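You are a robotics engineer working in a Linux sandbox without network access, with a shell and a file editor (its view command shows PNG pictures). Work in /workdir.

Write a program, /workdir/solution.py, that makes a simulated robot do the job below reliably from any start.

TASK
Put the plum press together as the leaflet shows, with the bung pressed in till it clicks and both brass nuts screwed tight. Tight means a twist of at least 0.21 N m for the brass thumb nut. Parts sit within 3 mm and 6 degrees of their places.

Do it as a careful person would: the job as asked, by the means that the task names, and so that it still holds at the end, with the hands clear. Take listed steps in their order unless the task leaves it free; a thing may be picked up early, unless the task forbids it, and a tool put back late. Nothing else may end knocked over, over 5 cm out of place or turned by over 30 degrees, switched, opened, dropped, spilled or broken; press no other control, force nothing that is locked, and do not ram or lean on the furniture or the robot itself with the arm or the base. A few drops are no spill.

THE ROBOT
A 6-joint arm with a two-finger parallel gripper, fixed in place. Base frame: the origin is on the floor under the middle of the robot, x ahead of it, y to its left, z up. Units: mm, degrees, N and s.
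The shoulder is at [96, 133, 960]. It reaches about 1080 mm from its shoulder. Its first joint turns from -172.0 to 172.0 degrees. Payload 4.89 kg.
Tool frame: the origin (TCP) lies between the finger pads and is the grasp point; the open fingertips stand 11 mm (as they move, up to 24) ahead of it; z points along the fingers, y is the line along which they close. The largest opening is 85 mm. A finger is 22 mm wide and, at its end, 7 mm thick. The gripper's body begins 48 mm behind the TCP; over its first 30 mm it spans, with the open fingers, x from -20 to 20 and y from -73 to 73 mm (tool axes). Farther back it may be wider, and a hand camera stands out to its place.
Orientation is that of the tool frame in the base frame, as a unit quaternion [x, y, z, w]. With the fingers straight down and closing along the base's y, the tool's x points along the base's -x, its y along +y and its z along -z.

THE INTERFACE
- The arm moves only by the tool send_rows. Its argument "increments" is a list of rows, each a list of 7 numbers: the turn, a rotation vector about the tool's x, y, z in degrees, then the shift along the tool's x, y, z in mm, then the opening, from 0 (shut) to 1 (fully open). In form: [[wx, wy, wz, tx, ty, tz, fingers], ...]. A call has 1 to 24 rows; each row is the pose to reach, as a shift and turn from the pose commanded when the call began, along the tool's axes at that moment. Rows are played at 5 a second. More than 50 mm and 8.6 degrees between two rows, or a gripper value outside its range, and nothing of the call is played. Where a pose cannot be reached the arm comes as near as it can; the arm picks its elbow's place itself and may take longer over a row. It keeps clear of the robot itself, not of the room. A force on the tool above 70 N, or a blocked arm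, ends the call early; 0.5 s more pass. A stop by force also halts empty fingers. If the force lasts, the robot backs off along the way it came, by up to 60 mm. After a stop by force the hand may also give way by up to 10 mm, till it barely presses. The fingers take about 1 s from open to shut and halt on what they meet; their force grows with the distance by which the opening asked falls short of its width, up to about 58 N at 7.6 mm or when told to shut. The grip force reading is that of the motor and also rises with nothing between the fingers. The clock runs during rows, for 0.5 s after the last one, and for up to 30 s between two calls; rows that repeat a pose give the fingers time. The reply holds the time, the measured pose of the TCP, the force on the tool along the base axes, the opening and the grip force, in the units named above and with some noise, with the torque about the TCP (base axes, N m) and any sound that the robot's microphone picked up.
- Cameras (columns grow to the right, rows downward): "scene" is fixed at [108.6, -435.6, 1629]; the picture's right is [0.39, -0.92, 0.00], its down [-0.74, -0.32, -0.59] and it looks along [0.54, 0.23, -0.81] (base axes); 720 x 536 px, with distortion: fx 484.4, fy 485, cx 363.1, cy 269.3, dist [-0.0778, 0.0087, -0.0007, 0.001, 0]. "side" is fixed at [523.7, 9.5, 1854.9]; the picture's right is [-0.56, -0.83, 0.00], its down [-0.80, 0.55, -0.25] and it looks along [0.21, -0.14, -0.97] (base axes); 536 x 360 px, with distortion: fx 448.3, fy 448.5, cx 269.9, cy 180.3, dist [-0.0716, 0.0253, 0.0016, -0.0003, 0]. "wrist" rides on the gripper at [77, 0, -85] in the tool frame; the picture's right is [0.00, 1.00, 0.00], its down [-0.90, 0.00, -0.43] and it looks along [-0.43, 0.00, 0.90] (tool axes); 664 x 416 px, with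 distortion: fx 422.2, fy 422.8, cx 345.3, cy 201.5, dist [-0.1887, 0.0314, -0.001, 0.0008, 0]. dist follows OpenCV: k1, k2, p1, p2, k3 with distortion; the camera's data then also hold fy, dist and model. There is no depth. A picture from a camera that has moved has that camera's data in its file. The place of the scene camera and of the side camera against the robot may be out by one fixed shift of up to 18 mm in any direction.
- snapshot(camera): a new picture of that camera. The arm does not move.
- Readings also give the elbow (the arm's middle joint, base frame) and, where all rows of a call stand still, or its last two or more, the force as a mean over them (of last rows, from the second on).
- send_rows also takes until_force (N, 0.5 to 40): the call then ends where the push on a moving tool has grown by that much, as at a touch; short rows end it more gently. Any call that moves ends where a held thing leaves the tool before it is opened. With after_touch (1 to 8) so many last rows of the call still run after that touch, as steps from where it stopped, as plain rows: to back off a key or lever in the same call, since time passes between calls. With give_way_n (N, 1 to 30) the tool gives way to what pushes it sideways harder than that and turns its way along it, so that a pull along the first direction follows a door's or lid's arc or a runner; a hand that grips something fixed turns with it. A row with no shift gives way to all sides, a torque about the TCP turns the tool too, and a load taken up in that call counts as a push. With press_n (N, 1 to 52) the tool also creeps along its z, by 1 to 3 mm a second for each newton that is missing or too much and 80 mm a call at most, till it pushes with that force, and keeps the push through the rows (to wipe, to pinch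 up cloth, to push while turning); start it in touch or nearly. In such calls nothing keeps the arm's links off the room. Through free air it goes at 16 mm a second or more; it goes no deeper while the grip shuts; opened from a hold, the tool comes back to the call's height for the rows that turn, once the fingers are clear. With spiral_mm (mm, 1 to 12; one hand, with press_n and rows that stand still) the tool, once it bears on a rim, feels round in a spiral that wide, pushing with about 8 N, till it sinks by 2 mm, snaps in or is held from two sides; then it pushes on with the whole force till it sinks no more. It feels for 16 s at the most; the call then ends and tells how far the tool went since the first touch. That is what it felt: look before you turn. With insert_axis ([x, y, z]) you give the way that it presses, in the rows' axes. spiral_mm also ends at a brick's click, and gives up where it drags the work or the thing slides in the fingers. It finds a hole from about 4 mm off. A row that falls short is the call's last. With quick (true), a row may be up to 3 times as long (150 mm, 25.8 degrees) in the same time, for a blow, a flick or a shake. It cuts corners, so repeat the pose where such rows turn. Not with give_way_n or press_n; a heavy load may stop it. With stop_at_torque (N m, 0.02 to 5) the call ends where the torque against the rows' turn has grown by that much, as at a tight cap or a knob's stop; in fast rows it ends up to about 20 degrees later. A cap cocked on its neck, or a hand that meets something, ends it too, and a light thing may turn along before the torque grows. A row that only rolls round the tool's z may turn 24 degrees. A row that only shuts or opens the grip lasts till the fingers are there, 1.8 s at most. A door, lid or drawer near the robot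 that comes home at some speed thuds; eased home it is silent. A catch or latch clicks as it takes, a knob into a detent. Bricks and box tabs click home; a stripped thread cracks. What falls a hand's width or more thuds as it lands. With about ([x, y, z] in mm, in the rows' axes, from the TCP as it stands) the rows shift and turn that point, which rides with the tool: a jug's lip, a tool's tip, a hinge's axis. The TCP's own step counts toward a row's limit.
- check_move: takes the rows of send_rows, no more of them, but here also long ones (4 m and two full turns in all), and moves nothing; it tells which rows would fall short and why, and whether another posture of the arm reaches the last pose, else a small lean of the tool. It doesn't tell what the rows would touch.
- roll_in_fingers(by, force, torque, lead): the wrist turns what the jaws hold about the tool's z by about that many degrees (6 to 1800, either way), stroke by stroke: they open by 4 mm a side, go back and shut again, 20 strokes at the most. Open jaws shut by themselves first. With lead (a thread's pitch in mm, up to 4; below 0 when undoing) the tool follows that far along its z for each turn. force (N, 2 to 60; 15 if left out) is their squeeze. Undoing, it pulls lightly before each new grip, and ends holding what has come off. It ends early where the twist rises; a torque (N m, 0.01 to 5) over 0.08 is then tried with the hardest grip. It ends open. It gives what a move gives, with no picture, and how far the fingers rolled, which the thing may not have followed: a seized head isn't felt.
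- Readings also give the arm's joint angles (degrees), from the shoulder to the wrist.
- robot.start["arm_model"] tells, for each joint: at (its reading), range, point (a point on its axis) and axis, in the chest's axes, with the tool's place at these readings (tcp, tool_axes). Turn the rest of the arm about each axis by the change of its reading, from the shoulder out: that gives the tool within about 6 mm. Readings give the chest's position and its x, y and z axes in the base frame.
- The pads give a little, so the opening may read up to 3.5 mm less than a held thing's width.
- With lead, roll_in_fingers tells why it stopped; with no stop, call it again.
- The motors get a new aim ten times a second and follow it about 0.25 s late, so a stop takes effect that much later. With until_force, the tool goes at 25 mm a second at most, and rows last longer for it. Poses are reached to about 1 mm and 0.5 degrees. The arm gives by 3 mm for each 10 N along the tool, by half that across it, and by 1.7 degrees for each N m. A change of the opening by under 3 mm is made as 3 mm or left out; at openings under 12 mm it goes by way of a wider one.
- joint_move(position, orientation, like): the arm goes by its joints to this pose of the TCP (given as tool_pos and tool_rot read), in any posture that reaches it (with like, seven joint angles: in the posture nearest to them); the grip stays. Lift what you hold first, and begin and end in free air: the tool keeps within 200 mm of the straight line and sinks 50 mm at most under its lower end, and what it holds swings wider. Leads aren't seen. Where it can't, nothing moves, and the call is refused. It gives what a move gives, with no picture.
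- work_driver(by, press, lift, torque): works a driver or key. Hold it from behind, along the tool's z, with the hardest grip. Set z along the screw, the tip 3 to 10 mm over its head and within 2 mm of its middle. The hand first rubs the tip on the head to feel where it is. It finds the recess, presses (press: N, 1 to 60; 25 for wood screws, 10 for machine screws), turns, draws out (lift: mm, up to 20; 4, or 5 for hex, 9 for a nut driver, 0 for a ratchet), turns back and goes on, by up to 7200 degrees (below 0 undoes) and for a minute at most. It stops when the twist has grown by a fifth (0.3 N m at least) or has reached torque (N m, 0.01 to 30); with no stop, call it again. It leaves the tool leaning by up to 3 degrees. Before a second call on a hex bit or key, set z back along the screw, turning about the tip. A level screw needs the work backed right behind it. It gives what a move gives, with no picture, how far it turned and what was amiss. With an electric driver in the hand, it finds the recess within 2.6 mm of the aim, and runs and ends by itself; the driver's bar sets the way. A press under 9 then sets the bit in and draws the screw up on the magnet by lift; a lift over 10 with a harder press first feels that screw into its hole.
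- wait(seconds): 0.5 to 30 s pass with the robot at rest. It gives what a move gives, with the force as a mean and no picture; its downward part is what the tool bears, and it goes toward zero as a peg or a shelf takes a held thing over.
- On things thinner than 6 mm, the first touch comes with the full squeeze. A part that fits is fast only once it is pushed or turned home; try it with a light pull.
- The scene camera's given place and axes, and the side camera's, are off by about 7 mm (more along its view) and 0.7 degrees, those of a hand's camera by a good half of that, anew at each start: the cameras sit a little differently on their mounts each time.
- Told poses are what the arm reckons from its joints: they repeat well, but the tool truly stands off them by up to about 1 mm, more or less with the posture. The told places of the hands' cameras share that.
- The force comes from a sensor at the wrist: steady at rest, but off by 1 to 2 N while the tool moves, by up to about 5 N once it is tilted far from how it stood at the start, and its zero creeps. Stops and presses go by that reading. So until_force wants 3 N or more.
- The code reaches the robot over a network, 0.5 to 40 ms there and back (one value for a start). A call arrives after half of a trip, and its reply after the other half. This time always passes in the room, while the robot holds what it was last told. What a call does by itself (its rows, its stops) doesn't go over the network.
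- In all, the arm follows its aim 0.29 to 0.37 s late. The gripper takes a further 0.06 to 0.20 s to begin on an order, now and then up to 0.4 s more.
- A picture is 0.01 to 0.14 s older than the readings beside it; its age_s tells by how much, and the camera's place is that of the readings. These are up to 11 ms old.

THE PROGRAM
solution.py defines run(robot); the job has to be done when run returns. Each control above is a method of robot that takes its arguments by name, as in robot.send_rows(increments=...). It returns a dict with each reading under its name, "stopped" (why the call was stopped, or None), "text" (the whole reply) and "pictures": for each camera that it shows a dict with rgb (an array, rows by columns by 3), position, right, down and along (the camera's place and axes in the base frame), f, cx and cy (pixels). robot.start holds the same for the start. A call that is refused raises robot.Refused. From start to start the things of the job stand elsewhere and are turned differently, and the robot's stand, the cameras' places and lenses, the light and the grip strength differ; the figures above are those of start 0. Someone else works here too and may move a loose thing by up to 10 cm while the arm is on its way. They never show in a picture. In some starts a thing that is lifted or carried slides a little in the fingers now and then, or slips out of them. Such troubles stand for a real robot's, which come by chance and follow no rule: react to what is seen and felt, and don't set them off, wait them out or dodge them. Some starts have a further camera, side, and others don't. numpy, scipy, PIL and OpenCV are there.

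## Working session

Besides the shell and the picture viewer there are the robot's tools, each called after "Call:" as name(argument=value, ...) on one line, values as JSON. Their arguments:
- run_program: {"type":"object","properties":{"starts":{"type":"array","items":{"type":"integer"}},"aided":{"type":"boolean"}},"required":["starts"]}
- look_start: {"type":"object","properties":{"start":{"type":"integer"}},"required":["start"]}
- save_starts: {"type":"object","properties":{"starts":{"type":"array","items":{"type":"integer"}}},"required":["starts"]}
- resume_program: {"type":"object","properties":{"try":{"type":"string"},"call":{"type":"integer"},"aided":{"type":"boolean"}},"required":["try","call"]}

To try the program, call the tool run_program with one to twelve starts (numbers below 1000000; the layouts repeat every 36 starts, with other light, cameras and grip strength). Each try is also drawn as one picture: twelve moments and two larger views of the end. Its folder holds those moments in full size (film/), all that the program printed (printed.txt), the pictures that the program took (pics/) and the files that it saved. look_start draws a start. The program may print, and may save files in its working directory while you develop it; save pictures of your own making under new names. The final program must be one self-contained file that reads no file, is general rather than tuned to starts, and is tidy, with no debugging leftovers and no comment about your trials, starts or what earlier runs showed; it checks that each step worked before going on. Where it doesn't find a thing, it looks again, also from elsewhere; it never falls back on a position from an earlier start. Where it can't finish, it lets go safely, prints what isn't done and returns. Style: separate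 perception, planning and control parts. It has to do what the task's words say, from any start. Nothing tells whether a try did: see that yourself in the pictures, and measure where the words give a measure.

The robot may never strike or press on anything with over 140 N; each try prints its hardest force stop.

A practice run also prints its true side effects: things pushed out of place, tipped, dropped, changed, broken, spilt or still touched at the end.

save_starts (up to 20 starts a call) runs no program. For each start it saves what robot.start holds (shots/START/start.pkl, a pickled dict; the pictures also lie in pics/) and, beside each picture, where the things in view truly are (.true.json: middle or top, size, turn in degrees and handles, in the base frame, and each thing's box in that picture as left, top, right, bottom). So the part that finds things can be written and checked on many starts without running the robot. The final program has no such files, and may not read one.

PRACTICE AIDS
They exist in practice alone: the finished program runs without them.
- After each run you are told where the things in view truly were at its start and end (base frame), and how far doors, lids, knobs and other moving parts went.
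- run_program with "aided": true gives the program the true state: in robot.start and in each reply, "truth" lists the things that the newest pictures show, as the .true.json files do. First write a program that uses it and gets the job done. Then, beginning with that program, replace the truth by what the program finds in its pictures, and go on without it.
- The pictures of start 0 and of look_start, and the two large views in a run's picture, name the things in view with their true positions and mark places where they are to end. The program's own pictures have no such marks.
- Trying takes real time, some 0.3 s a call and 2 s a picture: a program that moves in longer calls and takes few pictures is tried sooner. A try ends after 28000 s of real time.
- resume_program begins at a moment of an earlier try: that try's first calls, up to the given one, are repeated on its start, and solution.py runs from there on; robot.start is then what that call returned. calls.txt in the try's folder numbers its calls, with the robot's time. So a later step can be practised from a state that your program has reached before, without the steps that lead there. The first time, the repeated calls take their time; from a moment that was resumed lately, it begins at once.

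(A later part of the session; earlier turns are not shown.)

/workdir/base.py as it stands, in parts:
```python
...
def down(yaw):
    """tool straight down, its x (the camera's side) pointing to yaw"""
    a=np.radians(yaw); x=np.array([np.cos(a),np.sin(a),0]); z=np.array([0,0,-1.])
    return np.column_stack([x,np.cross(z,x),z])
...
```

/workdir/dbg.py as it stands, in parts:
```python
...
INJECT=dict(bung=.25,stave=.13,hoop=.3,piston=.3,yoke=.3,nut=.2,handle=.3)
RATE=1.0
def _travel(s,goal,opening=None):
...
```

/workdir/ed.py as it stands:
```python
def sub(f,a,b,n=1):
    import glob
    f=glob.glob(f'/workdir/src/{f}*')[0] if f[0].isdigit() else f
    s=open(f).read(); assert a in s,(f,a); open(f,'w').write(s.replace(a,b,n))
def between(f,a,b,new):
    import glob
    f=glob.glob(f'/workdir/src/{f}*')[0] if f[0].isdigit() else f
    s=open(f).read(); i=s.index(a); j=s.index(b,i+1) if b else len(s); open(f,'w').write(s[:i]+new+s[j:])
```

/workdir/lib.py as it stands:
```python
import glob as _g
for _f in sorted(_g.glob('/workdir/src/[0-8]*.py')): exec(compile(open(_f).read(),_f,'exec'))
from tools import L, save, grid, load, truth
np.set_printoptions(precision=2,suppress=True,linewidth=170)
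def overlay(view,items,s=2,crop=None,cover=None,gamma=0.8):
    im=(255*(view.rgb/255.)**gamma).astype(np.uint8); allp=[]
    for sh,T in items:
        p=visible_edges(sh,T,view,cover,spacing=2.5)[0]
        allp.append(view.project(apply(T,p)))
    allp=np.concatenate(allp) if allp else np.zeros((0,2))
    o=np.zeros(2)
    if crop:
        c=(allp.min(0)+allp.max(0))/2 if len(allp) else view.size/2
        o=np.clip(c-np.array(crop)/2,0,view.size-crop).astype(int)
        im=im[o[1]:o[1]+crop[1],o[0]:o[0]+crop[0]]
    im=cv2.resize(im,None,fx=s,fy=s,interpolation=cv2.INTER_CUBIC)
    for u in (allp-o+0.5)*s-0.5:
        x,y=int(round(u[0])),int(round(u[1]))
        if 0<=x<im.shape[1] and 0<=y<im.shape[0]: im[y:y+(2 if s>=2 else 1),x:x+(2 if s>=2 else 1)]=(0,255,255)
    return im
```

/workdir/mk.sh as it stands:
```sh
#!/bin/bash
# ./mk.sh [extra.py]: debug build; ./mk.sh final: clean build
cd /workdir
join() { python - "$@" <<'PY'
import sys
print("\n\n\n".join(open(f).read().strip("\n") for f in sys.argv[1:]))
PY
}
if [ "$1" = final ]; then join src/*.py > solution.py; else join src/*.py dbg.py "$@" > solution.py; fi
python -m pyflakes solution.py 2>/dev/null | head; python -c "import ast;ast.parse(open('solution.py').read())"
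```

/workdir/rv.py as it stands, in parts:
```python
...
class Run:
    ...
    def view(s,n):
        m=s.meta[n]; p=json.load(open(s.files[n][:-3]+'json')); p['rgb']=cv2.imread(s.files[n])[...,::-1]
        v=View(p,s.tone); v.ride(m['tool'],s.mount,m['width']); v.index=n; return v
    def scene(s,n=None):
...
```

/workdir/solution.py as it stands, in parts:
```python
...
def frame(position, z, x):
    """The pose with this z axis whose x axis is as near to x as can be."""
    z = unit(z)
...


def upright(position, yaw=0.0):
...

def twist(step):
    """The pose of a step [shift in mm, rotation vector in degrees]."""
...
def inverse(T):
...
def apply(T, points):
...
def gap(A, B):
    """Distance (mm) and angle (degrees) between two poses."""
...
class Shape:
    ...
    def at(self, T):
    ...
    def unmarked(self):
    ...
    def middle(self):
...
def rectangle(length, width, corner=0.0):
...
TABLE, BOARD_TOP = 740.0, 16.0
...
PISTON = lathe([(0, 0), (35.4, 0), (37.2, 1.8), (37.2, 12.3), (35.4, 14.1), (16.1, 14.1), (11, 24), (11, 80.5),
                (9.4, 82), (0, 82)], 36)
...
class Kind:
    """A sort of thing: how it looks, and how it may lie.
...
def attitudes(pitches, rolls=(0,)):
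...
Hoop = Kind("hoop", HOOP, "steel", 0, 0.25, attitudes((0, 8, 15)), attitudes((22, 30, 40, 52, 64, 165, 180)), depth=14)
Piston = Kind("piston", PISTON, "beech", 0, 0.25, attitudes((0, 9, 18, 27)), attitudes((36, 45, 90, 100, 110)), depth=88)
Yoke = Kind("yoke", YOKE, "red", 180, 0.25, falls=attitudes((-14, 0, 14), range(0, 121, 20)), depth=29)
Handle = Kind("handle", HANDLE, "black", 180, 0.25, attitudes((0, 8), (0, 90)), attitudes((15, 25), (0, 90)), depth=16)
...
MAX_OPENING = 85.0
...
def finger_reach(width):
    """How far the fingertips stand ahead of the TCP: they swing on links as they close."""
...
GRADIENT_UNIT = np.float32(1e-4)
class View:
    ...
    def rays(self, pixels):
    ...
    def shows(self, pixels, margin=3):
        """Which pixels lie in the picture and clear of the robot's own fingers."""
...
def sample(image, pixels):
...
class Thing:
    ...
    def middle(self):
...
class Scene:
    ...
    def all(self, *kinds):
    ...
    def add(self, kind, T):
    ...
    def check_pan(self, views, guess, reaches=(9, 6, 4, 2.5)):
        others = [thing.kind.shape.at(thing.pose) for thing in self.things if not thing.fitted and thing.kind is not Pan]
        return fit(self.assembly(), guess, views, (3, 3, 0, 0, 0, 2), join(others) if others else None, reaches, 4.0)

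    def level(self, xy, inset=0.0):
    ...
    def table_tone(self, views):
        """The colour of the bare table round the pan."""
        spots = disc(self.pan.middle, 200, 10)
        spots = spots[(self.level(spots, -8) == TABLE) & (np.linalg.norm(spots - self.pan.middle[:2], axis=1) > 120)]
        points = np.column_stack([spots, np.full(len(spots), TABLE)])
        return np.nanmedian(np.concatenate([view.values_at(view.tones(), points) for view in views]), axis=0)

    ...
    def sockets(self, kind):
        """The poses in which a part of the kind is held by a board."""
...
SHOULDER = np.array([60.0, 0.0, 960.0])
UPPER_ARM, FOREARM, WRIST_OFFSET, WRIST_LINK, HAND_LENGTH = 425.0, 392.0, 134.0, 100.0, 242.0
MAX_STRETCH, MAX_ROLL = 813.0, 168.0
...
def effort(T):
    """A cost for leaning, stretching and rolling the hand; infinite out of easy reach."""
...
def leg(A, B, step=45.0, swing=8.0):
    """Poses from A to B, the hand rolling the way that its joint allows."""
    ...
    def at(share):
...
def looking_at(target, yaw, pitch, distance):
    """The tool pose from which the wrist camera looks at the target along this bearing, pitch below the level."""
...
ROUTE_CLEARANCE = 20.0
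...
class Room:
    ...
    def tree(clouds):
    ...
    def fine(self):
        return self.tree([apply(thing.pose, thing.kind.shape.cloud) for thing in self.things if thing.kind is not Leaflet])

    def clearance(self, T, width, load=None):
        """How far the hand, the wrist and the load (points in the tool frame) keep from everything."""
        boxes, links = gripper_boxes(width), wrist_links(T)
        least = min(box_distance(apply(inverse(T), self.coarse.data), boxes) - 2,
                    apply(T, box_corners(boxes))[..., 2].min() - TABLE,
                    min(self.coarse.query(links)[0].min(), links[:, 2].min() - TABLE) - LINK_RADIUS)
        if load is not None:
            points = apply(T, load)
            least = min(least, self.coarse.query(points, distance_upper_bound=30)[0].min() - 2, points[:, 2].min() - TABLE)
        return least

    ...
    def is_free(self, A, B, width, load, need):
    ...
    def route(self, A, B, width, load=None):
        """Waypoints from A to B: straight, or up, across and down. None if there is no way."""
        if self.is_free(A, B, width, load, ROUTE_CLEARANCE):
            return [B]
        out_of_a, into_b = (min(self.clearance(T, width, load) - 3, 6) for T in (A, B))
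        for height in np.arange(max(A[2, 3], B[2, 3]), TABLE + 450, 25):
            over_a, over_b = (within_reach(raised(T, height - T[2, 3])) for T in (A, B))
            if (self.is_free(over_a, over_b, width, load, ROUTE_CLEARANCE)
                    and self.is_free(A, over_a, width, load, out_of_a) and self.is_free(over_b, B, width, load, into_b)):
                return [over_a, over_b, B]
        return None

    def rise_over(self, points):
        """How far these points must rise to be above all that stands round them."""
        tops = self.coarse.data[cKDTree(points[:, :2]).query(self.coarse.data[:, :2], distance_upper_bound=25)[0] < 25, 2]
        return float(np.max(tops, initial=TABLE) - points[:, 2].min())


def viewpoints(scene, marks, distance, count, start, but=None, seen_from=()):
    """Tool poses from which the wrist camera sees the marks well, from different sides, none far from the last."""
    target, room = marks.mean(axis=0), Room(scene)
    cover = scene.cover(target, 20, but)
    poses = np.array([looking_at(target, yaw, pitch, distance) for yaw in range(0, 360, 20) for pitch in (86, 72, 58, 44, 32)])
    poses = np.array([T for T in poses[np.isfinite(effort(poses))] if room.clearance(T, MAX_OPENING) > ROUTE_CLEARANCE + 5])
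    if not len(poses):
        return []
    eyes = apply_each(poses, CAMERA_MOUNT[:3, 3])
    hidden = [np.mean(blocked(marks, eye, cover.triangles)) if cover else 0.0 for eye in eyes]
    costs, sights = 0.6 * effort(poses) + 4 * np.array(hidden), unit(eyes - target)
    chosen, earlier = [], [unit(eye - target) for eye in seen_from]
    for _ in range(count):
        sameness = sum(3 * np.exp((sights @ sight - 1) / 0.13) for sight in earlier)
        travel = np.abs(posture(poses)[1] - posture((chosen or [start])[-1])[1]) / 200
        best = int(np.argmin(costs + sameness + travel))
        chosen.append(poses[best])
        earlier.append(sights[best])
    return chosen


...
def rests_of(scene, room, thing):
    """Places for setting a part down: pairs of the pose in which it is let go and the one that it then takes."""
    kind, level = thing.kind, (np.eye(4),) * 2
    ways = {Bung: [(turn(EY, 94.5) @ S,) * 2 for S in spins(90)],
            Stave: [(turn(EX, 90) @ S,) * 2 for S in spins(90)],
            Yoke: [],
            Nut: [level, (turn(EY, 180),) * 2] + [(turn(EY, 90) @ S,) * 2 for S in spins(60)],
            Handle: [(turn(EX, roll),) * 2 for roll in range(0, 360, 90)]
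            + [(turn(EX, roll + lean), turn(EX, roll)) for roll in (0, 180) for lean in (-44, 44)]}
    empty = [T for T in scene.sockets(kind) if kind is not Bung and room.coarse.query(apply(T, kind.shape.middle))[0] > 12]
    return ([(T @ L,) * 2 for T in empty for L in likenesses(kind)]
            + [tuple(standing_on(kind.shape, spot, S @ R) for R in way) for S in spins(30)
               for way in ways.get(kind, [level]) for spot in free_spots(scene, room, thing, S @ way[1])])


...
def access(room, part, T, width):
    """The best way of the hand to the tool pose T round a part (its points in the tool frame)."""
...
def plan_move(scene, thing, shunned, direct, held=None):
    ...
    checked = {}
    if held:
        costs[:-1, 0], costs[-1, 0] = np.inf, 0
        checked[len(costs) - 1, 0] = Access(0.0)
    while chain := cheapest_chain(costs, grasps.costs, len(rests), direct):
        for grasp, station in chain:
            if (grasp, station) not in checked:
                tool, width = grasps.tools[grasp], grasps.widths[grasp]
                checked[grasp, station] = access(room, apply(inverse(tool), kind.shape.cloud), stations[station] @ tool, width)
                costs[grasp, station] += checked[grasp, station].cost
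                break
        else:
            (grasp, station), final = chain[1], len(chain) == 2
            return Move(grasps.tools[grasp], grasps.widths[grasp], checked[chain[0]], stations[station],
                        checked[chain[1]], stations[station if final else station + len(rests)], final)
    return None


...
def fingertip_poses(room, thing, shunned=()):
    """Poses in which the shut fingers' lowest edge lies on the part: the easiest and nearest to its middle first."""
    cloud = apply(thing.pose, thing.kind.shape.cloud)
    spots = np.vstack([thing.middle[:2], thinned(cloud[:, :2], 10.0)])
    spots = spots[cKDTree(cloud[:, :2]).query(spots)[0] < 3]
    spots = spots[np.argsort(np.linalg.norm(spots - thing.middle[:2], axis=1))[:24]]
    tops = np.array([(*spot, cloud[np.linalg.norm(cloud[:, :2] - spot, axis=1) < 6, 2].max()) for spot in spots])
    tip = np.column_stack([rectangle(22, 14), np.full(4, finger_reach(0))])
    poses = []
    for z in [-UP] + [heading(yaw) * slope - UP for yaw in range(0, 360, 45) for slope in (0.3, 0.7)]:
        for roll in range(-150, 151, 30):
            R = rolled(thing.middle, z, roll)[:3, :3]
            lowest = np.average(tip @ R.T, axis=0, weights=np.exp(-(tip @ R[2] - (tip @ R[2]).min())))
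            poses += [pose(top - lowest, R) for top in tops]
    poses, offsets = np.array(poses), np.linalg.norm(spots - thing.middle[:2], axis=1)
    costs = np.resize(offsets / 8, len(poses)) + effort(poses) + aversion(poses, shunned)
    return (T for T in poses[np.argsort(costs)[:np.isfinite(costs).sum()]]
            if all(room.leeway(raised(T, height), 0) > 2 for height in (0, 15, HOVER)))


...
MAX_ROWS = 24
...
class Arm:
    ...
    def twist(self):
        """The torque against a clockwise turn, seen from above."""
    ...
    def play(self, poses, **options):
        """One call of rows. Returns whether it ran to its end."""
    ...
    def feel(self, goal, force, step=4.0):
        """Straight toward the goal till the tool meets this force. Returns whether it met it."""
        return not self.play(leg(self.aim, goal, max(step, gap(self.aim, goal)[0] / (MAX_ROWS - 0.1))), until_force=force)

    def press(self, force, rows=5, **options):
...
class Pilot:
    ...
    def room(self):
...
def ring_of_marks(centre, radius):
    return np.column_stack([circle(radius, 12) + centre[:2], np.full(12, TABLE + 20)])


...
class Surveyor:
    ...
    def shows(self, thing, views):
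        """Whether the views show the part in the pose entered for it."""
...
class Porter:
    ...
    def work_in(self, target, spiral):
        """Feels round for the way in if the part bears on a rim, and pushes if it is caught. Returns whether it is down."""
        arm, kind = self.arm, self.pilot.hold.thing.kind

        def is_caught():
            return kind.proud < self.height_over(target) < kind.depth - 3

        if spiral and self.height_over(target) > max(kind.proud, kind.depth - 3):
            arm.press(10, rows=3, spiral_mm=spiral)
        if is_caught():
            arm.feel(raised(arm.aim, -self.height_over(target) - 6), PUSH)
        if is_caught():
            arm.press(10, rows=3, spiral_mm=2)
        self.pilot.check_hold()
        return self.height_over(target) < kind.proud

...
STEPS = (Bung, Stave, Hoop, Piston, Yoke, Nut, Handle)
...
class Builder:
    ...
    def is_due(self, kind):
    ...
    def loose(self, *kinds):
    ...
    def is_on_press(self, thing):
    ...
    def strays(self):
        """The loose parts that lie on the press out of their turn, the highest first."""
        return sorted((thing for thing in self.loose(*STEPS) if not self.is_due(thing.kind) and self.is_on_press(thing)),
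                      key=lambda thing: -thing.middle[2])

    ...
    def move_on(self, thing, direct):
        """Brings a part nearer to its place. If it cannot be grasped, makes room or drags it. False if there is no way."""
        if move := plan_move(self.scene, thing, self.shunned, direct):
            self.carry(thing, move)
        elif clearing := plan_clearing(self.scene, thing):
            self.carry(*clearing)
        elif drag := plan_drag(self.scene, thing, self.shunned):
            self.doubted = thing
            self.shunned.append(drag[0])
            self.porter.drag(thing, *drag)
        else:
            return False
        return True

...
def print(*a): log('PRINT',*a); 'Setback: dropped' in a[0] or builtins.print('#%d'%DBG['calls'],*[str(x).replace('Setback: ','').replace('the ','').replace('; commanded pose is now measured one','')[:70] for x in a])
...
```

```bash
cd /workdir; cat src/10_geometry.py
```

```text
# ======================================================================
# Geometry: rigid poses (4x4 matrices, mm) and polygon shapes
# ======================================================================

EX, EY, UP = np.eye(3)


def unit(v):
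    v = np.asarray(v, float)
    return v / np.maximum(np.linalg.norm(v, axis=-1, keepdims=True), 1e-12)


def heading(degrees):
    return np.array([np.cos(np.radians(degrees)), np.sin(np.radians(degrees)), 0.0])


def bearing(v):
    return float(np.degrees(np.arctan2(v[1], v[0])))


def wrap(degrees, period=360.0):
    return (degrees + period / 2) % period - period / 2


def steps(start, end, longest):
    """Even steps from start (left out) to end."""
    return np.linspace(start, end, int(abs(end - start) / longest) + 2)[1:]


def angle_between(a, b):
    return float(np.degrees(np.arccos(np.clip(unit(a) @ unit(b), -1, 1))))


def pose(position=(0, 0, 0), rotation=None):
    T = np.eye(4)
    T[:3, 3] = position
    if rotation is not None:
        T[:3, :3] = rotation
    return T


def shift(x=0.0, y=0.0, z=0.0):
    return pose((x, y, z))


def turn(axis, degrees):
    return pose(rotation=Rotation.from_rotvec(unit(axis) * np.radians(degrees)).as_matrix())


def spins(step, span=360):
    return [turn(UP, angle) for angle in range(0, span, step)]


def frame(position, z, x):
    """The pose with this z axis whose x axis is as near to x as can be."""
    z = unit(z)
    y = unit(np.cross(z, x))
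    return pose(position, np.column_stack([np.cross(y, z), y, z]))


def upright(position, yaw=0.0):
    return frame(position, UP, heading(yaw))


def twist(step):
    """The pose of a step [shift in mm, rotation vector in degrees]."""
    return pose(step[:3], Rotation.from_rotvec(np.radians(step[3:])).as_matrix())


def untwist(T):
    return np.concatenate([T[:3, 3], np.degrees(Rotation.from_matrix(T[:3, :3]).as_rotvec())])


def inverse(T):
    return pose(-T[:3, :3].T @ T[:3, 3], T[:3, :3].T)


def apply(T, points):
    return np.asarray(points, float) @ T[:3, :3].T + T[:3, 3]


def apply_each(poses, point):
    return poses[..., :3, :3] @ point + poses[..., :3, 3]


def moved(T, offset):
    return pose(offset) @ T


def raised(T, height):
    return moved(T, UP * height)


def between(A, B, share):
    """The pose that lies this share of the straight way from A to B."""
    return A @ twist(untwist(inverse(A) @ B) * share)


def gap(A, B):
    """Distance (mm) and angle (degrees) between two poses."""
    step = untwist(inverse(A) @ B)
    return float(np.linalg.norm(step[:3])), float(np.linalg.norm(step[3:]))


def tilt_of(T):
    return angle_between(T[:3, 2], UP)


def yaw_of(T):
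    return bearing(T[:3, 0])


class Shape:
    """Triangles, for hiding and touching, and edges, for matching with pictures.

    An edge is its two ends and the normals of the two faces that meet there.
    """

    def __init__(self, triangles, edges):
        self.triangles = np.asarray(triangles, float).reshape(-1, 3, 3)
        self.edges = np.asarray(edges, float).reshape(-1, 4, 3)

    def __add__(self, other):
        return Shape(np.concatenate([self.triangles, other.triangles]),
                     np.concatenate([self.edges, other.edges]))

    def at(self, T):
        edges = self.edges @ T[:3, :3].T
        edges[:, :2] += T[:3, 3]
        return Shape(apply(T, self.triangles), edges)

    def unmarked(self):
        return Shape(self.triangles, [])

    @cached_property
    def cloud(self):
        """Points all over the surface, about 2 mm apart."""
        points = []
        for a, b, c in self.triangles:
            n, m = (int(np.linalg.norm(side) / 2.0) + 2 for side in (b - a, c - a))
            u, v = np.meshgrid(np.linspace(0, 1, n), np.linspace(0, 1, m))
            inside = u + v <= 1.0001
            points.append(a + u[inside, None] * (b - a) + v[inside, None] * (c - a))
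        return thinned(np.concatenate(points), 1.5)

    @cached_property
    def sketch(self):
        """Points all over the surface, about 6 mm apart."""
        return thinned(self.cloud, 6.0)

    @cached_property
    def middle(self):
        corners = self.triangles.reshape(-1, 3)
        return (corners.min(axis=0) + corners.max(axis=0)) / 2

    @cached_property
    def radius(self):
        return float(np.linalg.norm(self.triangles - self.middle, axis=2).max())

    @cached_property
    def feet(self):
        """A few points of the surface, the outermost among them, for laying the shape on the ground."""
        directions = np.stack(np.meshgrid(*[[-2, -1, 0, 1, 2]] * 3), -1).reshape(-1, 3) + 0.01
        corners = self.triangles.reshape(-1, 3)
        return np.concatenate([np.unique(corners[np.argmax(corners @ directions.T, axis=0)], axis=0),
                               thinned(self.cloud, self.radius / 2.5)])


def thinned(points, spacing):
    return points[np.unique(np.round(points / spacing), axis=0, return_index=True)[1]]


def join(shapes):
    return reduce(Shape.__add__, shapes)


def disc(centre, radius, step):
    """The points of a square grid within a circle."""
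    line = np.arange(-(radius // step), radius // step + 1) * step
    grid = np.stack(np.meshgrid(line, line), -1).reshape(-1, 2)
    return grid[np.linalg.norm(grid, axis=1) <= radius] + np.asarray(centre)[:2]


def circle(radius, sides):
    a = np.arange(sides) * 2 * np.pi / sides
    return radius * np.column_stack([np.cos(a), np.sin(a)])


def polygon(across_flats, corners, sides):
    """A regular polygon with a flat toward +x, given by `sides` points at even angles."""
    a = np.arange(sides) * 360.0 / sides
    return circle(1.0, sides) * (across_flats / 2 / np.cos(np.radians(wrap(a, 360.0 / corners))))[:, None]


def rectangle(length, width, corner=0.0):
    signs = np.array([[1, 1], [-1, 1], [-1, -1], [1, -1]])
    if not corner:
        return signs * [length / 2, width / 2]
    return np.array([s * [length / 2 - corner, width / 2 - corner] + corner * heading(90 * k + a)[:2]
                     for k, s in enumerate(signs) for a in (0, 30, 60, 90)])


def loft(sections):
    """The surface through (outline, z) sections that run from below, round the outside, to the top."""
    rings = np.array([np.column_stack([outline, np.full(len(outline), z)]) for outline, z in sections])
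    a, b = rings[:-1], np.roll(rings[:-1], -1, axis=1)
    d, c = rings[1:], np.roll(rings[1:], -1, axis=1)
    normal = unit(np.cross(c - a, d - b))
    triangles = np.concatenate([np.stack([b, c, a], 2), np.stack([d, a, c], 2)]).reshape(-1, 3, 3)
    area = np.linalg.norm(np.cross(triangles[:, 1] - triangles[:, 0], triangles[:, 2] - triangles[:, 0]), axis=1)
    level = np.stack([a, b, np.roll(normal, 1, axis=0), normal], 2)
    level = level if np.allclose(rings[0], rings[-1]) else level[1:]
    rising = np.stack([a, d, np.roll(normal, 1, axis=1), normal], 2)
    edges = np.concatenate([level.reshape(-1, 4, 3), rising.reshape(-1, 4, 3)])
    bent = np.sum(edges[:, 2] * edges[:, 3], axis=1) < 0.99999
    return Shape(triangles[area > 1e-6], edges[bent & (np.linalg.norm(edges[:, 1] - edges[:, 0], axis=1) > 1e-6)])


def lathe(profile, sides=32):
    return loft([(circle(r, sides), z) for r, z in profile])


def rod(radius, z0, z1, sides=24):
    return lathe([(0, z0), (radius, z0), (radius, z1), (0, z1)], sides)


def prism(outline, z0, z1):
    middle = np.zeros_like(outline) + np.mean(outline, axis=0)
    return loft([(middle, z0), (outline, z0), (outline, z1), (middle, z1)])


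def box(length, width, z0, z1, corner=0.0):
    return prism(rectangle(length, width, corner), z0, z1)


def opening(outline, z):
    """The rim of a hole in a level face: edges without a surface."""
    a = np.column_stack([outline, np.full(len(outline), z)])
    up = np.tile(UP, (len(a), 1))
    return Shape([], np.stack([a, np.roll(a, -1, axis=0), up, 0 * up], 1))
```

```bash
cd /workdir; cat src/30_vision.py
```

```text
# ======================================================================
# Perception: pictures, and fitting a shape's edges to them
# ======================================================================


GRADIENT_UNIT = np.float32(1e-4)


class View:
    """One picture with its lens and the pose of its camera (x right, y down, z along)."""

    def __init__(self, picture, table_tone=0.0):
        self.rgb, self.table_tone = np.ascontiguousarray(picture["rgb"]), table_tone
        self.told = pose(picture["position"], Rotation.from_matrix(
            np.column_stack([picture["right"], picture["down"], picture["along"]])).as_matrix())
        self.camera = self.told
        self.focal = np.array([picture["f"], picture.get("fy", picture["f"])])
        self.centre = np.array([picture["cx"], picture["cy"]])
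        self.dist = np.array(picture.get("dist", np.zeros(5)), float)
        self.size = np.array(self.rgb.shape[1::-1])
        self.tool, self.spread = None, {}
        self.hidden = np.zeros(self.rgb.shape[:2], np.uint8)

    def ride(self, tool, mount, width):
        """Take this as the wrist camera's picture, with the fingers in it."""
        self.tool, self.camera = tool, tool @ mount
        for low, high in gripper_boxes(width)[:12]:
            corners = np.stack(np.meshgrid(*np.linspace(low, high, 3).T), -1).reshape(-1, 3)
            outline = cv2.convexHull(np.round(self.project(apply(tool, corners))).astype(np.int32))
            cv2.fillConvexPoly(self.hidden, outline, 1)
        self.hidden = cv2.dilate(self.hidden, np.ones((5, 5), np.uint8))

    def hide(self, shape):
        """Leave out the pixels that this shape takes up."""
        for triangle in np.round(self.project(shape.triangles)).astype(np.int32):
            cv2.fillConvexPoly(self.hidden, triangle, 1)

    def without_edges(self, shape):
        """The same view, but blind along this shape's edges, so that no other shape can claim them."""
        view, marks = copy(self), np.zeros_like(self.hidden)
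        column, row = np.round(self.project(visible_edges(shape, np.eye(4), self)[0])).astype(int).T
        marks[row, column] = 1
        view.hidden = self.hidden | cv2.dilate(marks, np.ones((5, 5), np.uint8))
        return view

    @property
    def eye(self):
        return self.camera[:3, 3]

    def project(self, points):
        local = (np.asarray(points, float) - self.eye) @ self.camera[:3, :3]
        x, y = np.moveaxis(np.clip(local[..., :2] / np.maximum(local[..., 2:], 1.0), -1.3, 1.3), -1, 0)
        k1, k2, p1, p2, k3 = self.dist
        r2 = x * x + y * y
        radial = 1 + r2 * (k1 + r2 * (k2 + r2 * k3))
        return self.centre + self.focal * np.stack([x * radial + 2 * p1 * x * y + p2 * (r2 + 2 * x * x),
                                                    y * radial + p1 * (r2 + 2 * y * y) + 2 * p2 * x * y], -1)

    def rays(self, pixels):
        matrix = np.array([[self.focal[0], 0, self.centre[0]], [0, self.focal[1], self.centre[1]], [0, 0, 1]])
        flat = cv2.undistortPoints(np.asarray(pixels, float).reshape(-1, 1, 2), matrix, self.dist)[:, 0]
        return unit(np.column_stack([flat, np.ones(len(flat))])) @ self.camera[:3, :3].T

    def on_level(self, pixels, z):
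        rays = self.rays(pixels)
        return self.eye + rays * ((z - self.eye[2]) / np.minimum(rays[:, 2], -1e-3))[:, None]

    def shows(self, pixels, margin=3):
        """Which pixels lie in the picture and clear of the robot's own fingers."""
        inside = np.all((pixels > margin) & (pixels < self.size - 1 - margin), axis=-1)
        column, row = np.moveaxis(np.clip(pixels, 0, self.size - 1).astype(int), -1, 0)
        return inside & (self.hidden[row, column] == 0)

    @cached_property
    def gradients(self):
        """Column and row gradients of brightness and of two colour contrasts, even in light and shade."""
        tone = np.log(self.rgb.astype(np.float32) + 40.0)
        light = cv2.GaussianBlur(tone.mean(axis=2), (0, 0), 0.7)
        colour = cv2.GaussianBlur(np.dstack([tone[..., 0] - tone[..., 1], tone[..., 1] - tone[..., 2]]), (0, 0), 1.0)
        planes = np.dstack([light, 1.2 * colour])
        return [(cv2.Scharr(planes, cv2.CV_32F, dx, dy) / (32 * GRADIENT_UNIT)).astype(np.int16) for dx, dy in ((1, 0), (0, 1))]

    @cached_property
    def grain(self):
        """The size of a gradient that is mere noise."""
        return float(np.percentile(np.linalg.norm(self.gradients[0][::3, ::3], axis=2), 40)) * GRADIENT_UNIT + 0.001

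    @cached_property
    def edge_maps(self):
        """For each of eight directions, how strong an edge runs by each pixel."""
        gx, gy = (g * GRADIENT_UNIT for g in self.gradients)
        maps = []
        for c, s, _ in np.float32([heading(22.5 * k) for k in range(8)]):
            across, along = np.linalg.norm(gx * c + gy * s, axis=2), np.linalg.norm(gx * s - gy * c, axis=2)
            clear = np.maximum(across - 1.5 * along - self.grain, 0)
            maps.append(np.round(127 * clear / (clear + 4 * self.grain + 0.03)))
        return np.array(maps, np.uint8)

    def spread_edges(self, tolerance):
        """The edge maps, smeared over this many pixels and with even clutter taken out."""
        if tolerance not in self.spread:
            patch = cv2.getStructuringElement(cv2.MORPH_ELLIPSE, (2 * tolerance - 1,) * 2)
            near = [cv2.GaussianBlur(cv2.dilate(m, patch), (0, 0), tolerance / 2) for m in self.edge_maps]
            self.spread = {tolerance: np.array([m - 0.5 * cv2.blur(m, (8 * tolerance,) * 2) for m in near], np.int8)}
        return self.spread[tolerance]

    def tones(self):
        """For each pixel, in logarithms: red over green, green over blue, and brightness."""
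        tone = np.log(cv2.GaussianBlur(self.rgb, (0, 0), 1.0).astype(np.float32) + 8.0)
        return np.dstack([tone[..., 0] - tone[..., 1], tone[..., 1] - tone[..., 2], tone.mean(axis=2)])

    @cached_property
    def tints(self):
        """Loose masks of the kit's colours. Beech is more orange than the table, and the more so in the shade."""
        tones = self.tones()
        rosy, warm, light = np.moveaxis(tones, -1, 0)
        rosier, warmer, lighter = np.moveaxis(tones - self.table_tone, -1, 0)
        red = light + (2 * rosy + warm) / 3
        light = light - np.percentile(light[self.hidden == 0], 70)
        around = cv2.medianBlur(np.ascontiguousarray(self.rgb[..., 0]), 101)
        glare = (self.rgb[..., 1] > 245) & (around < 235)
        return {"red": (rosy > 0.6) & (warm < 0.6 * rosy),
                "brass": (warm > 0.62) & (rosy < 0.5 * warm + 0.05) | glare,
                "beech": (rosier + warmer > np.clip(0.1 - 0.6 * lighter, 0.03, 0.42)) & (rosier > 0.04)
                & (warmer > 0.3 * rosier - 0.03) & (warmer < 2 * rosier + 0.15),
                "black": (red < np.log(around + 8.0) - 0.3) & (rosy + warm < 0.55),
                "walnut": (light < -0.1) & (rosy > 0.05) & (rosy < 0.5) & (warm > 0.1),
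                "paper": (light > -0.6) & (np.abs(rosy) < 0.25) & (np.abs(warm) < 0.25),
                "steel": np.ones(light.shape, bool)}

    def values_at(self, image, points):
        """What an image of the picture's size holds at these points; nan where they are out of sight."""
        pixels = self.project(points)
        column, row = np.clip(np.round(pixels), 0, self.size - 1).astype(int).T
        return np.where(self.shows(pixels), image[row, column].T, np.nan).T

    def tinted(self, tint, points, radius=0):
        """For each point: 1 if the picture has that colour there or within radius pixels, 0 if not, nan if unseen."""
        patch = np.ones((2 * radius + 1,) * 2, np.uint8)
        return self.values_at(cv2.dilate(self.tints[tint].astype(np.uint8), patch), points)


def sample(image, pixels):
    pixels = np.asarray(pixels, np.float32)
    return cv2.remap(image, pixels[..., 0], pixels[..., 1], cv2.INTER_LINEAR, borderMode=cv2.BORDER_REPLICATE)


def blocked(points, eye, triangles):
    """Which points have one of the triangles between them and the eye."""
    if not len(triangles) or not len(points):
        return np.zeros(len(points), bool)
    a, b, c = np.moveaxis(triangles - eye, 1, 0)
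    volume = np.sum(a * np.cross(b, c), axis=1)
    front = volume < -1e-6
    a, b, c, volume = a[front], b[front], c[front], volume[front, None]
    sides = np.float32([(np.cross(p, q) / volume).T for p, q in ((b, c), (c, a), (a, b))])
    hits = []
    for rays in np.array_split(np.float32(points - eye), len(points) // 200 + 1):
        u, v, w = rays @ sides
        hits.append(np.any((u >= 0) & (v >= 0) & (w >= 0) & (u + v + w > 1.004), axis=1))
    return np.concatenate(hits)


def outline(shape, eye, spacing):
    """Points on the shape's edges as seen from the eye, this angle apart, with their directions and outsides."""
    a, b, n1, n2 = np.moveaxis(shape.edges, 1, 0)
    toward = unit(eye - (a + b) / 2)
    f1, f2 = np.sum(n1 * toward, axis=1), np.sum(n2 * toward, axis=1)
    crease = (np.sum(n1 * n2, axis=1) < 0.5) & (np.maximum(f1, f2) > 0.05)
    index = np.flatnonzero(crease | (f1 * f2 < 0))
    lengths = np.linalg.norm(unit(a[index] - eye) - unit(b[index] - eye), axis=1)
    ends = np.concatenate([[0], np.cumsum(lengths)])
    marks = np.arange(spacing / 2, ends[-1], spacing)
    which = np.searchsorted(ends, marks) - 1
    share, index = (marks - ends[which]) / lengths[which], index[which]
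    points = a[index] + share[:, None] * (b - a)[index]
    lifted = points + 0.3 * unit(n1 + n2)[index]
    keep = ~blocked(lifted, eye, shape.triangles)
    return points[keep], unit(b - a)[index[keep]], lifted[keep]


def visible_edges(shape, T, view, cover=None, spacing=3.0):
    """Points (in the shape's frame) on the edges that the view should show, with their directions."""
    points, directions, lifted = outline(shape, apply(inverse(T), view.eye), spacing / view.focal[0])
    keep = view.shows(view.project(apply(T, points)))
    if cover is not None:
        keep[keep] = ~blocked(apply(T, lifted[keep]), view.eye, cover.triangles)
    return points[keep], directions[keep]


def edge_frames(view, points, directions):
    """Pixels of edge points (base frame), and the edges' normals in the picture."""
    pixels = view.project(points)
    along = unit(view.project(points + 0.1 * directions) - pixels)
    return pixels, np.stack([-along[..., 1], along[..., 0]], -1)


def edge_profiles(view, pixels, normals, offsets):
    """How strongly an edge of the right direction shows at these offsets along the normals."""
    along = np.stack([normals[:, 1], -normals[:, 0]], -1)
    spots = pixels[:, None] + offsets[None, :, None] * normals[:, None]
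    gx, gy = (sum(sample(g, spots + k * along[:, None]) * GRADIENT_UNIT for k in (-1.2, 0, 1.2)) / 3 for g in view.gradients)
    nx, ny = normals[:, 0, None, None], normals[:, 1, None, None]
    return np.linalg.norm(gx * nx + gy * ny, axis=2), np.linalg.norm(gx * ny - gy * nx, axis=2)


def find_edges(view, pixels, normals, reach):
    """For each point, the offset (pixels) to the likeliest edge within reach, and a weight from 0 to 1."""
    step = 0.5 if reach < 6 else 1.0
    offsets = np.arange(-np.ceil(reach + 1), np.ceil(reach + 1) + 0.01, step)
    across, along = edge_profiles(view, pixels, normals, offsets)
    inner = across[:, 1:-1]
    clear = np.maximum(inner - 1.5 * along[:, 1:-1] - view.grain, 0)
    weight = clear / (clear + 4 * view.grain + 0.01) * ((inner >= across[:, :-2]) & (inner > across[:, 2:]))
    best = np.argmax(weight * np.exp(-1.0 * (offsets[1:-1] / reach) ** 2), axis=1)
    rows = np.arange(len(best))
    low, top, high = (across[rows, best + k] for k in range(3))
    fine = 0.5 * (low - high) / np.minimum(low - 2 * top + high, -1e-9)
    return offsets[best + 1] + step * np.clip(fine, -0.5, 0.5), weight[rows, best]


@dataclass
class Match:
    """Model edge points, how their pixels move with them, and how far off the picture's edges lie."""
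    points: np.ndarray
    slopes: np.ndarray
    offsets: np.ndarray
    weights: np.ndarray

    def levers(self, T):
        """How the pixels move with a twist of the points in the frame T."""
        slopes = self.slopes @ T[:3, :3]
        return np.hstack([slopes, np.radians(np.cross(apply(inverse(T), self.points), slopes))])


def match_edges(points, directions, T, view, reach):
    points, directions = apply(T, points), directions @ T[:3, :3].T
    if not len(points):
        return Match(points, points, np.zeros(0), np.zeros(0))
    pixels, normals = edge_frames(view, points, directions)
    slopes = np.column_stack([np.sum((view.project(points + 0.1 * axis) - pixels) * normals, axis=1) / 0.1
                              for axis in np.eye(3)])
    return Match(points, slopes, *find_edges(view, pixels, normals, reach))


def robust_step(levers, offsets, weights, reach, slack, so_far):
    """The step that brings most points onto their edges. slack is each unknown's spread; 0 holds it."""
    stiffness = 1.0 / np.maximum(slack, 1e-5) ** 2
    step = np.zeros(len(stiffness))
    for scale in (0.7, 0.5, 0.35, 0.3, 0.3):
        w = weights / (1 + ((offsets - levers @ step) / (scale * reach)) ** 2) ** 2
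        step = np.linalg.solve(levers.T @ (levers * w[:, None]) + np.diag(stiffness),
                               levers.T @ (w * offsets) - stiffness * so_far)
    return step


@dataclass
class Fit:
    pose: np.ndarray
    score: float
    count: int

    @property
    def merit(self):
        return self.score * self.count / (self.count + 60)


def fit(shape, guess, views, slack, cover=None, reaches=(8, 5, 3, 2, 1.5), spacing=3.0):
    """Move the shape from the guess till its edges lie on those of the pictures.

    slack is how far it may be off along (mm) and about (degrees) its own axes. The score is the share
    of its visible edges that the pictures confirm.
    """
    T, so_far, slack = guess, np.zeros(6), np.asarray(slack, float)
    edges, edges_at, score, count = None, None, 0.0, 0
    for reach in reaches if views else ():
        if edges is None or max(gap(T, edges_at)) > 1.5:
            edges, edges_at = [visible_edges(shape, T, view, cover, spacing) for view in views], T
        matches = [match_edges(*seen, T, view, reach) for seen, view in zip(edges, views)]
        levers = np.concatenate([m.levers(T) for m in matches])
        offsets, weights = (np.concatenate([getattr(m, name) for m in matches]) for name in ("offsets", "weights"))
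        count = len(offsets)
        if count < 8:
            return Fit(T, 0.0, count)
        step = robust_step(levers, offsets, weights, reach, slack, so_far)
        T, so_far = T @ twist(step), so_far + step
        score = float(np.mean(weights * np.exp(-(1.5 * (offsets - levers @ step) / reach) ** 2)))
    return Fit(T, score, count)


def refit(shape, T, views, about, slack, cover=None, reaches=(9, 6, 4, 2.5)):
    """A fit whose slack is given along and about the axes of another frame."""
    local = inverse(about) @ T
    found = fit(shape.at(local), about, views, slack, cover, reaches)
    return Fit(found.pose @ local, found.score, found.count)


def calibrate(shape, guess, views, mount, reaches):
    """Find the pose of a level thing and the wrist camera's mount together, from views all round."""
    T = guess
    slack = np.concatenate([[30, 30, 30, 0, 0, 10], [8, 8, 8, 1, 1, 1], np.full(3 * len(views), 0.05)])
    so_far = np.zeros(len(slack))
    for reach in reaches:
        levers, offsets, weights = [], [], []
        for k, view in enumerate(views):
            own = slice(12 + 3 * k, 15 + 3 * k)
            view.camera = moved(view.tool, so_far[own]) @ mount
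            match = match_edges(*visible_edges(shape, T, view), T, view, reach)
            block = np.zeros((len(match.points), len(slack)))
            block[:, :6], block[:, 6:12], block[:, own] = match.levers(T), -match.levers(view.camera), -match.slopes
            levers.append(block)
            offsets.append(match.offsets)
            weights.append(match.weights)
        levers, offsets, weights = map(np.concatenate, (levers, offsets, weights))
        step = robust_step(levers, offsets, weights, reach, slack, so_far)
        T, mount, so_far = T @ twist(step[:6]), mount @ twist(step[6:12]), so_far + step
    for view in views:
        view.camera = view.tool @ mount
    score = float(np.mean(weights * np.exp(-(offsets - levers @ step) ** 2)))
    return Fit(T, score, len(offsets)), mount


def colour_match(shape, tint, T, views, cover):
    """How well the patch of a colour agrees with the shape's silhouette, from 0 to 1."""
    middle, triangles = apply(T, shape.middle), apply(T, shape.triangles)
    grid = disc((0, 0), 1.4 * shape.radius, shape.radius / 7)
    both, either = 0.0, 20.0
    for view in views:
        points = apply(frame(middle, middle - view.eye, view.camera[:3, 0]), np.column_stack([grid, np.zeros(len(grid))]))
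        coloured = view.tinted(tint, points)
        seen = np.isfinite(coloured) & ~blocked(points, view.eye, cover.triangles if cover else ())
        inside = blocked(2 * points[seen] - view.eye, view.eye, triangles)
        both += np.sum(inside & (coloured[seen] > 0))
        either += np.sum(inside | (coloured[seen] > 0))
    return both / either


def colour_share(shape, tint, T, views, cover):
    """How much of the shape's visible surface has the colour in the pictures."""
    points = apply(T, shape.middle + 0.85 * (shape.sketch - shape.middle))
    coloured = np.concatenate([view.tinted(tint, points[~blocked(points, view.eye, cover.triangles if cover else ())])
                               for view in views])
    return np.nansum(coloured) / max(np.isfinite(coloured).sum(), 1)


@lru_cache(maxsize=None)
def sparse_outline(shape, direction):
    """A few dozen edge points of the shape as seen from this rounded direction."""
    points, directions, _ = outline(shape, shape.middle + 420 * unit(direction), shape.radius / 12000)
    chosen = np.unique(np.linspace(0, len(points) - 1, 56).astype(int))
    return points[chosen], directions[chosen]


def edge_support(shape, rotation, places, views, tolerance):
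    """How well the pictures' edges fit the shape, turned so, at each of these nearby places."""
    total, count = np.zeros(len(places)), np.full(len(places), 25.0)
    T = pose(places.mean(axis=0), rotation)
    for view in views:
        toward = unit(apply(inverse(T), view.eye) - shape.middle)
        points, directions = (p @ rotation.T for p in sparse_outline(shape, tuple(np.round(toward * 6))))
        normals = edge_frames(view, points + T[:3, 3], directions)[1]
        bins = np.round(np.degrees(np.arctan2(normals[:, 1], normals[:, 0])) / 22.5).astype(int) % 8
        pixels = view.project(places[:, None] + points)
        column, row = np.moveaxis(np.clip(np.round(pixels), 0, view.size - 1).astype(int), -1, 0)
        shown = view.shows(pixels)
        total += np.sum(view.spread_edges(tolerance)[bins, row, column] * shown, axis=1)
        count += shown.sum(axis=1)
    return total / count


def search(shape, spots, rotations, views, ground, tolerance, keep):
    """The likeliest poses of the shape, lying on the ground with its middle over one of the spots."""
    found = []
    tiles = np.unique(np.floor(spots / 110), axis=0, return_inverse=True)[1].ravel()
    for tile in np.unique(tiles):
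        middles = spots[tiles == tile]
        near = [view for view in views if view.shows(view.project([*middles.mean(axis=0), ground(middles[0])]), -120)]
        for rotation in rotations:
            origins = middles - (rotation @ shape.middle)[:2]
            feet = shape.feet @ rotation.T
            places = np.column_stack([origins, np.max(ground(origins[:, None] + feet[:, :2]) - feet[:, 2], axis=1)])
            scores = edge_support(shape, rotation, places, near, tolerance)
            found += [(scores[k], pose(places[k], rotation)) for k in np.argsort(-scores)[:3]]
    best = []
    for _, T in sorted(found, key=lambda item: -item[0])[:40 * keep]:
        alike = [B for B in best if np.linalg.norm(apply(B, shape.middle) - apply(T, shape.middle)) < 12]
        if len(alike) < 4 and all(gap(B, T)[1] > 20 for B in alike):
            best.append(T)
    return best[:keep]
```

```bash
cd /workdir; ./mk.sh final; python -m pyflakes solution.py; awk 'length>120{print FILENAME":"FNR": "length}' src/*.py; python - <<'E'
import ast,re
s=open('solution.py').read(); t=ast.parse(s)
names=set()
for n in ast.walk(t):
    if isinstance(n,(ast.FunctionDef,ast.ClassDef)): names.add(n.name)
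for n in t.body:
    if isinstance(n,ast.Assign):
        for x in ast.walk(n.targets[0]):
            if isinstance(x,ast.Name): names.add(x.id)
for n in ast.walk(t):
    if isinstance(n,ast.alias): names.add((n.asname or n.name))
print([n for n in names if len(re.findall(r'\b'+re.escape(n)+r'\b',s))<2])
E
```

```text
src/20_models.py:103: 121
src/30_vision.py:81: 128
src/30_vision.py:202: 125
src/30_vision.py:329: 122
src/40_scene.py:89: 121
src/55_room.py:37: 123
src/55_room.py:47: 123
src/55_room.py:71: 121
src/55_room.py:77: 122
src/55_room.py:85: 127
src/55_room.py:86: 124
src/60_grasps.py:119: 123
src/60_grasps.py:241: 127
src/70_arm.py:80: 122
src/80_work.py:104: 124
src/85_steps.py:66: 121
src/85_steps.py:81: 123
['unmarked', 'on_level', 'upright', 'FOREARM', 'UPPER_ARM']
python3.13: No module named pyflakes
```

```bash
cd /workdir; export OMP_NUM_THREADS=1 OPENBLAS_NUM_THREADS=1; grep -n "\.rays\|on_level\|upright\|unmarked" lib.py rv.py dbg.py src/*.py | cut -c1-120; python - <<'E'
from ed import *
between('10','def upright(','def twist(','')
between('10','    def unmarked(','    @cached_property','')
between('30','    def rays(','    def shows(','')
sub('50','UPPER_ARM, FOREARM, WRIST_OFFSET, WRIST_LINK, HAND_LENGTH = 425.0, 392.0, 134.0, 100.0, 242.0','WRIST_OFFSET, WRIST_LINK, HAND_LENGTH = 134.0, 100.0, 242.0')
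sub('20','''Piston = Kind("piston", PISTON, "beech", 0, 0.25, attitudes((0, 9, 18, 27)), attitudes((36, 45, 90, 100, 110)), depth=88)''','''Piston = Kind("piston", PISTON, "beech", 0, 0.25,
              attitudes((0, 9, 18, 27)), attitudes((36, 45, 90, 100, 110)), depth=88)''')
sub('30','''        return [(cv2.Scharr(planes, cv2.CV_32F, dx, dy) / (32 * GRADIENT_UNIT)).astype(np.int16) for dx, dy in ((1, 0), (0, 1))]''','''        return [(cv2.Scharr(planes, cv2.CV_32F, dx, dy) / (32 * GRADIENT_UNIT)).astype(np.int16)
                for dx, dy in ((1, 0), (0, 1))]''')
sub('30','''    gx, gy = (sum(sample(g, spots + k * along[:, None]) * GRADIENT_UNIT for k in (-1.2, 0, 1.2)) / 3 for g in view.gradients)''','''    gx, gy = (sum(sample(g, spots + k * along[:, None]) * GRADIENT_UNIT for k in (-1.2, 0, 1.2)) / 3
              for g in view.gradients)''')
sub('30','''        points = apply(frame(middle, middle - view.eye, view.camera[:3, 0]), np.column_stack([grid, np.zeros(len(grid))]))''','''        points = apply(frame(middle, middle - view.eye, view.camera[:3, 0]), at_height(grid, 0))''')
sub('10','''def circle(''','''def at_height(xy, z):
    return np.column_stack([xy, np.full(len(xy), z)])


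def circle(''')
sub('10','''np.array([np.column_stack([outline, np.full(len(outline), z)]) for outline, z in sections])''','''np.array([at_height(outline, z) for outline, z in sections])''')
sub('10','''    a = np.column_stack([outline, np.full(len(outline), z)])''','''    a = at_height(outline, z)''')
sub('40','''        points = np.column_stack([spots, np.full(len(spots), TABLE)])
''','''        points = at_height(spots, TABLE)
''')
sub('75','''    return np.column_stack([circle(radius, 12) + centre[:2], np.full(12, TABLE + 20)])''','''    return at_height(circle(radius, 12) + centre[:2], TABLE + 20)''')
sub('60','''    tip = np.column_stack([rectangle(22, 14), np.full(4, finger_reach(0))])''','''    tip = at_height(rectangle(22, 14), finger_reach(0))''')
sub('40','''        others = [thing.kind.shape.at(thing.pose) for thing in self.things if not thing.fitted and thing.kind is not Pan]
''','''        others = [thing.kind.shape.at(thing.pose) for thing in self.things
                  if not thing.fitted and thing.kind is not Pan]
''')
sub('55','''        return self.tree([apply(thing.pose, thing.kind.shape.cloud) for thing in self.things if thing.kind is not Leaflet])''','''        return self.tree([apply(thing.pose, thing.kind.shape.cloud) for thing in self.things
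                          if thing.kind is not Leaflet])''')
sub('55','''            least = min(least, self.coarse.query(points, distance_upper_bound=30)[0].min() - 2, points[:, 2].min() - TABLE)''','''            least = min(least, points[:, 2].min() - TABLE,
                        self.coarse.query(points, distance_upper_bound=30)[0].min() - 2)''')
sub('55','''            if (self.is_free(over_a, over_b, width, load, ROUTE_CLEARANCE)
                    and self.is_free(A, over_a, width, load, out_of_a) and self.is_free(over_b, B, width, load, into_b)):
''','''            legs = (over_a, over_b, ROUTE_CLEARANCE), (A, over_a, out_of_a), (over_b, B, into_b)
            if all(self.is_free(start, end, width, load, need) for start, end, need in legs):
''')
sub('55','''        tops = self.coarse.data[cKDTree(points[:, :2]).query(self.coarse.data[:, :2], distance_upper_bound=25)[0] < 25, 2]
        return float(np.max(tops, initial=TABLE) - points[:, 2].min())''','''        near = cKDTree(points[:, :2]).query(self.coarse.data[:, :2], distance_upper_bound=25)[0] < 25
        return float(np.max(self.coarse.data[near, 2], initial=TABLE) - points[:, 2].min())''')
sub('55','''    poses = np.array([looking_at(target, yaw, pitch, distance) for yaw in range(0, 360, 20) for pitch in (86, 72, 58, 44, 32)])
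    poses = np.array([T for T in poses[np.isfinite(effort(poses))] if room.clearance(T, MAX_OPENING) > ROUTE_CLEARANCE + 5])
''','''    poses = np.array([looking_at(target, yaw, pitch, distance)
                      for yaw in range(0, 360, 20) for pitch in (86, 72, 58, 44, 32)])
    poses = np.array([T for T in poses[np.isfinite(effort(poses))]
                      if room.clearance(T, MAX_OPENING) > ROUTE_CLEARANCE + 5])
''')
sub('60','''    empty = [T for T in scene.sockets(kind) if kind is not Bung and room.coarse.query(apply(T, kind.shape.middle))[0] > 12]
''','''    empty = [T for T in scene.sockets(kind)
             if kind is not Bung and room.coarse.query(apply(T, kind.shape.middle))[0] > 12]
''')
sub('60','''                checked[grasp, station] = access(room, apply(inverse(tool), kind.shape.cloud), stations[station] @ tool, width)
''','''                part = apply(inverse(tool), kind.shape.cloud)
                checked[grasp, station] = access(room, part, stations[station] @ tool, width)
''')
sub('70','''        return not self.play(leg(self.aim, goal, max(step, gap(self.aim, goal)[0] / (MAX_ROWS - 0.1))), until_force=force)
''','''        step = max(step, gap(self.aim, goal)[0] / (MAX_ROWS - 0.1))
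        return not self.play(leg(self.aim, goal, step), until_force=force)
''')
sub('80','''        """Feels round for the way in if the part bears on a rim, and pushes if it is caught. Returns whether it is down."""''','''        """Feels for the way in if the part bears on a rim, and pushes if it is caught. Returns whether it is down."""''')
sub('85','''        return sorted((thing for thing in self.loose(*STEPS) if not self.is_due(thing.kind) and self.is_on_press(thing)),
                      key=lambda thing: -thing.middle[2])''','''        strays = [thing for thing in self.loose(*STEPS) if not self.is_due(thing.kind) and self.is_on_press(thing)]
        return sorted(strays, key=lambda thing: -thing.middle[2])''')
sub('85','''        """Brings a part nearer to its place. If it cannot be grasped, makes room or drags it. False if there is no way."""''','''        """Brings a part nearer to its place, or makes room round it, or drags it. Returns whether there was a way."""''')
E
awk 'length>120{print FILENAME":"FNR": "length}' src/*.py; grep -n "is_socketed\|socketed" src/*.py; ./mk.sh final; wc solution.py; python -c "
import solution"; python tmp/t1.py 2>&1 | head -12
```

```text
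src/10_geometry.py:61:def upright(position, yaw=0.0):
src/10_geometry.py:132:    def unmarked(self):
src/30_vision.py:64:    def on_level(self, pixels, z):
src/30_vision.py:65:        rays = self.rays(pixels)
src/40_scene.py:141:    def is_socketed(self, kind, T):
src/40_scene.py:147:        return np.max((TABLE if self.is_socketed(kind, T) else self.level(feet[:, :2], 4.0)) - feet[:, 2]) > 2.5
src/80_work.py:80:        socketed = any(np.linalg.norm(apply(move.target - T, kind.shape.middle)) < 2 for T in self.scene.sockets(kind))
src/80_work.py:81:        low = 8 + (kind.depth if socketed or move.final else 0)
  2370  13476 112160 solution.py
[ 686.83 -319.33  775.06] [ 673.98 -302.63  821.7 ] -146.1941700677156
[ 658. -278.  800.] 30.0
[ 710. -357.  800.] 27.0
[ 682. -365.  800.] 35.0
[ 655. -354.  800.] 28.0
[ 640. -301.  800.] 8.0
[ 639. -330.  800.] 6.0
remove [ 639. -330.  800.] [ 878. -244.  744.] 1.9
1 move None 8.3
  drag None 2.1
remove [ 640. -301.  800.] [ 842. -209.  744.] 0.9
2 move None 6.2
```

```bash
cd /workdir; sed -i 's/^RATE=1.0/RATE=0/' dbg.py; ./mk.sh final; cp solution.py tmp/final_v1.py; tail -12 solution.py; python - <<'E'
import numpy as np
r=np.random.default_rng(5)
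for k in range(2):
    print([int(36*r.integers(10,27000)+l) for l in r.permutation(36)])
E
```

```text
            self.pilot.rise(120)


def run(robot):
    surveyor = Surveyor(Pilot(Arm(robot), Scene()))
    builder = Builder(Porter(surveyor))
    try:
        surveyor.survey()
        builder.assemble()
    except (Setback, DeadEnd) as trouble:
        print(f"Stopped: {trouble}. Not done: {', '.join(kind.name for kind in builder.undone())}.")
    builder.withdraw()
[221237, 529353, 870410, 859218, 847833, 298143, 18336, 756458, 687787, 749467, 1546, 37147, 489431, 326002, 424650, 905255, 197843, 513384, 316083, 286981, 783692, 149249, 307849, 115804, 145153, 273400, 679064, 563456, 436197, 165110, 776646, 777460, 229181, 58371, 311050, 142200]
[775663, 822902, 370073, 28840, 693388, 105066, 595476, 166595, 914674, 658673, 963931, 599805, 703514, 365677, 786250, 110122, 148861, 350414, 693005, 472100, 823947, 915144, 390210, 412299, 537915, 627551, 466269, 585415, 931691, 713536, 308658, 413612, 391052, 146460, 1237, 769881]
```

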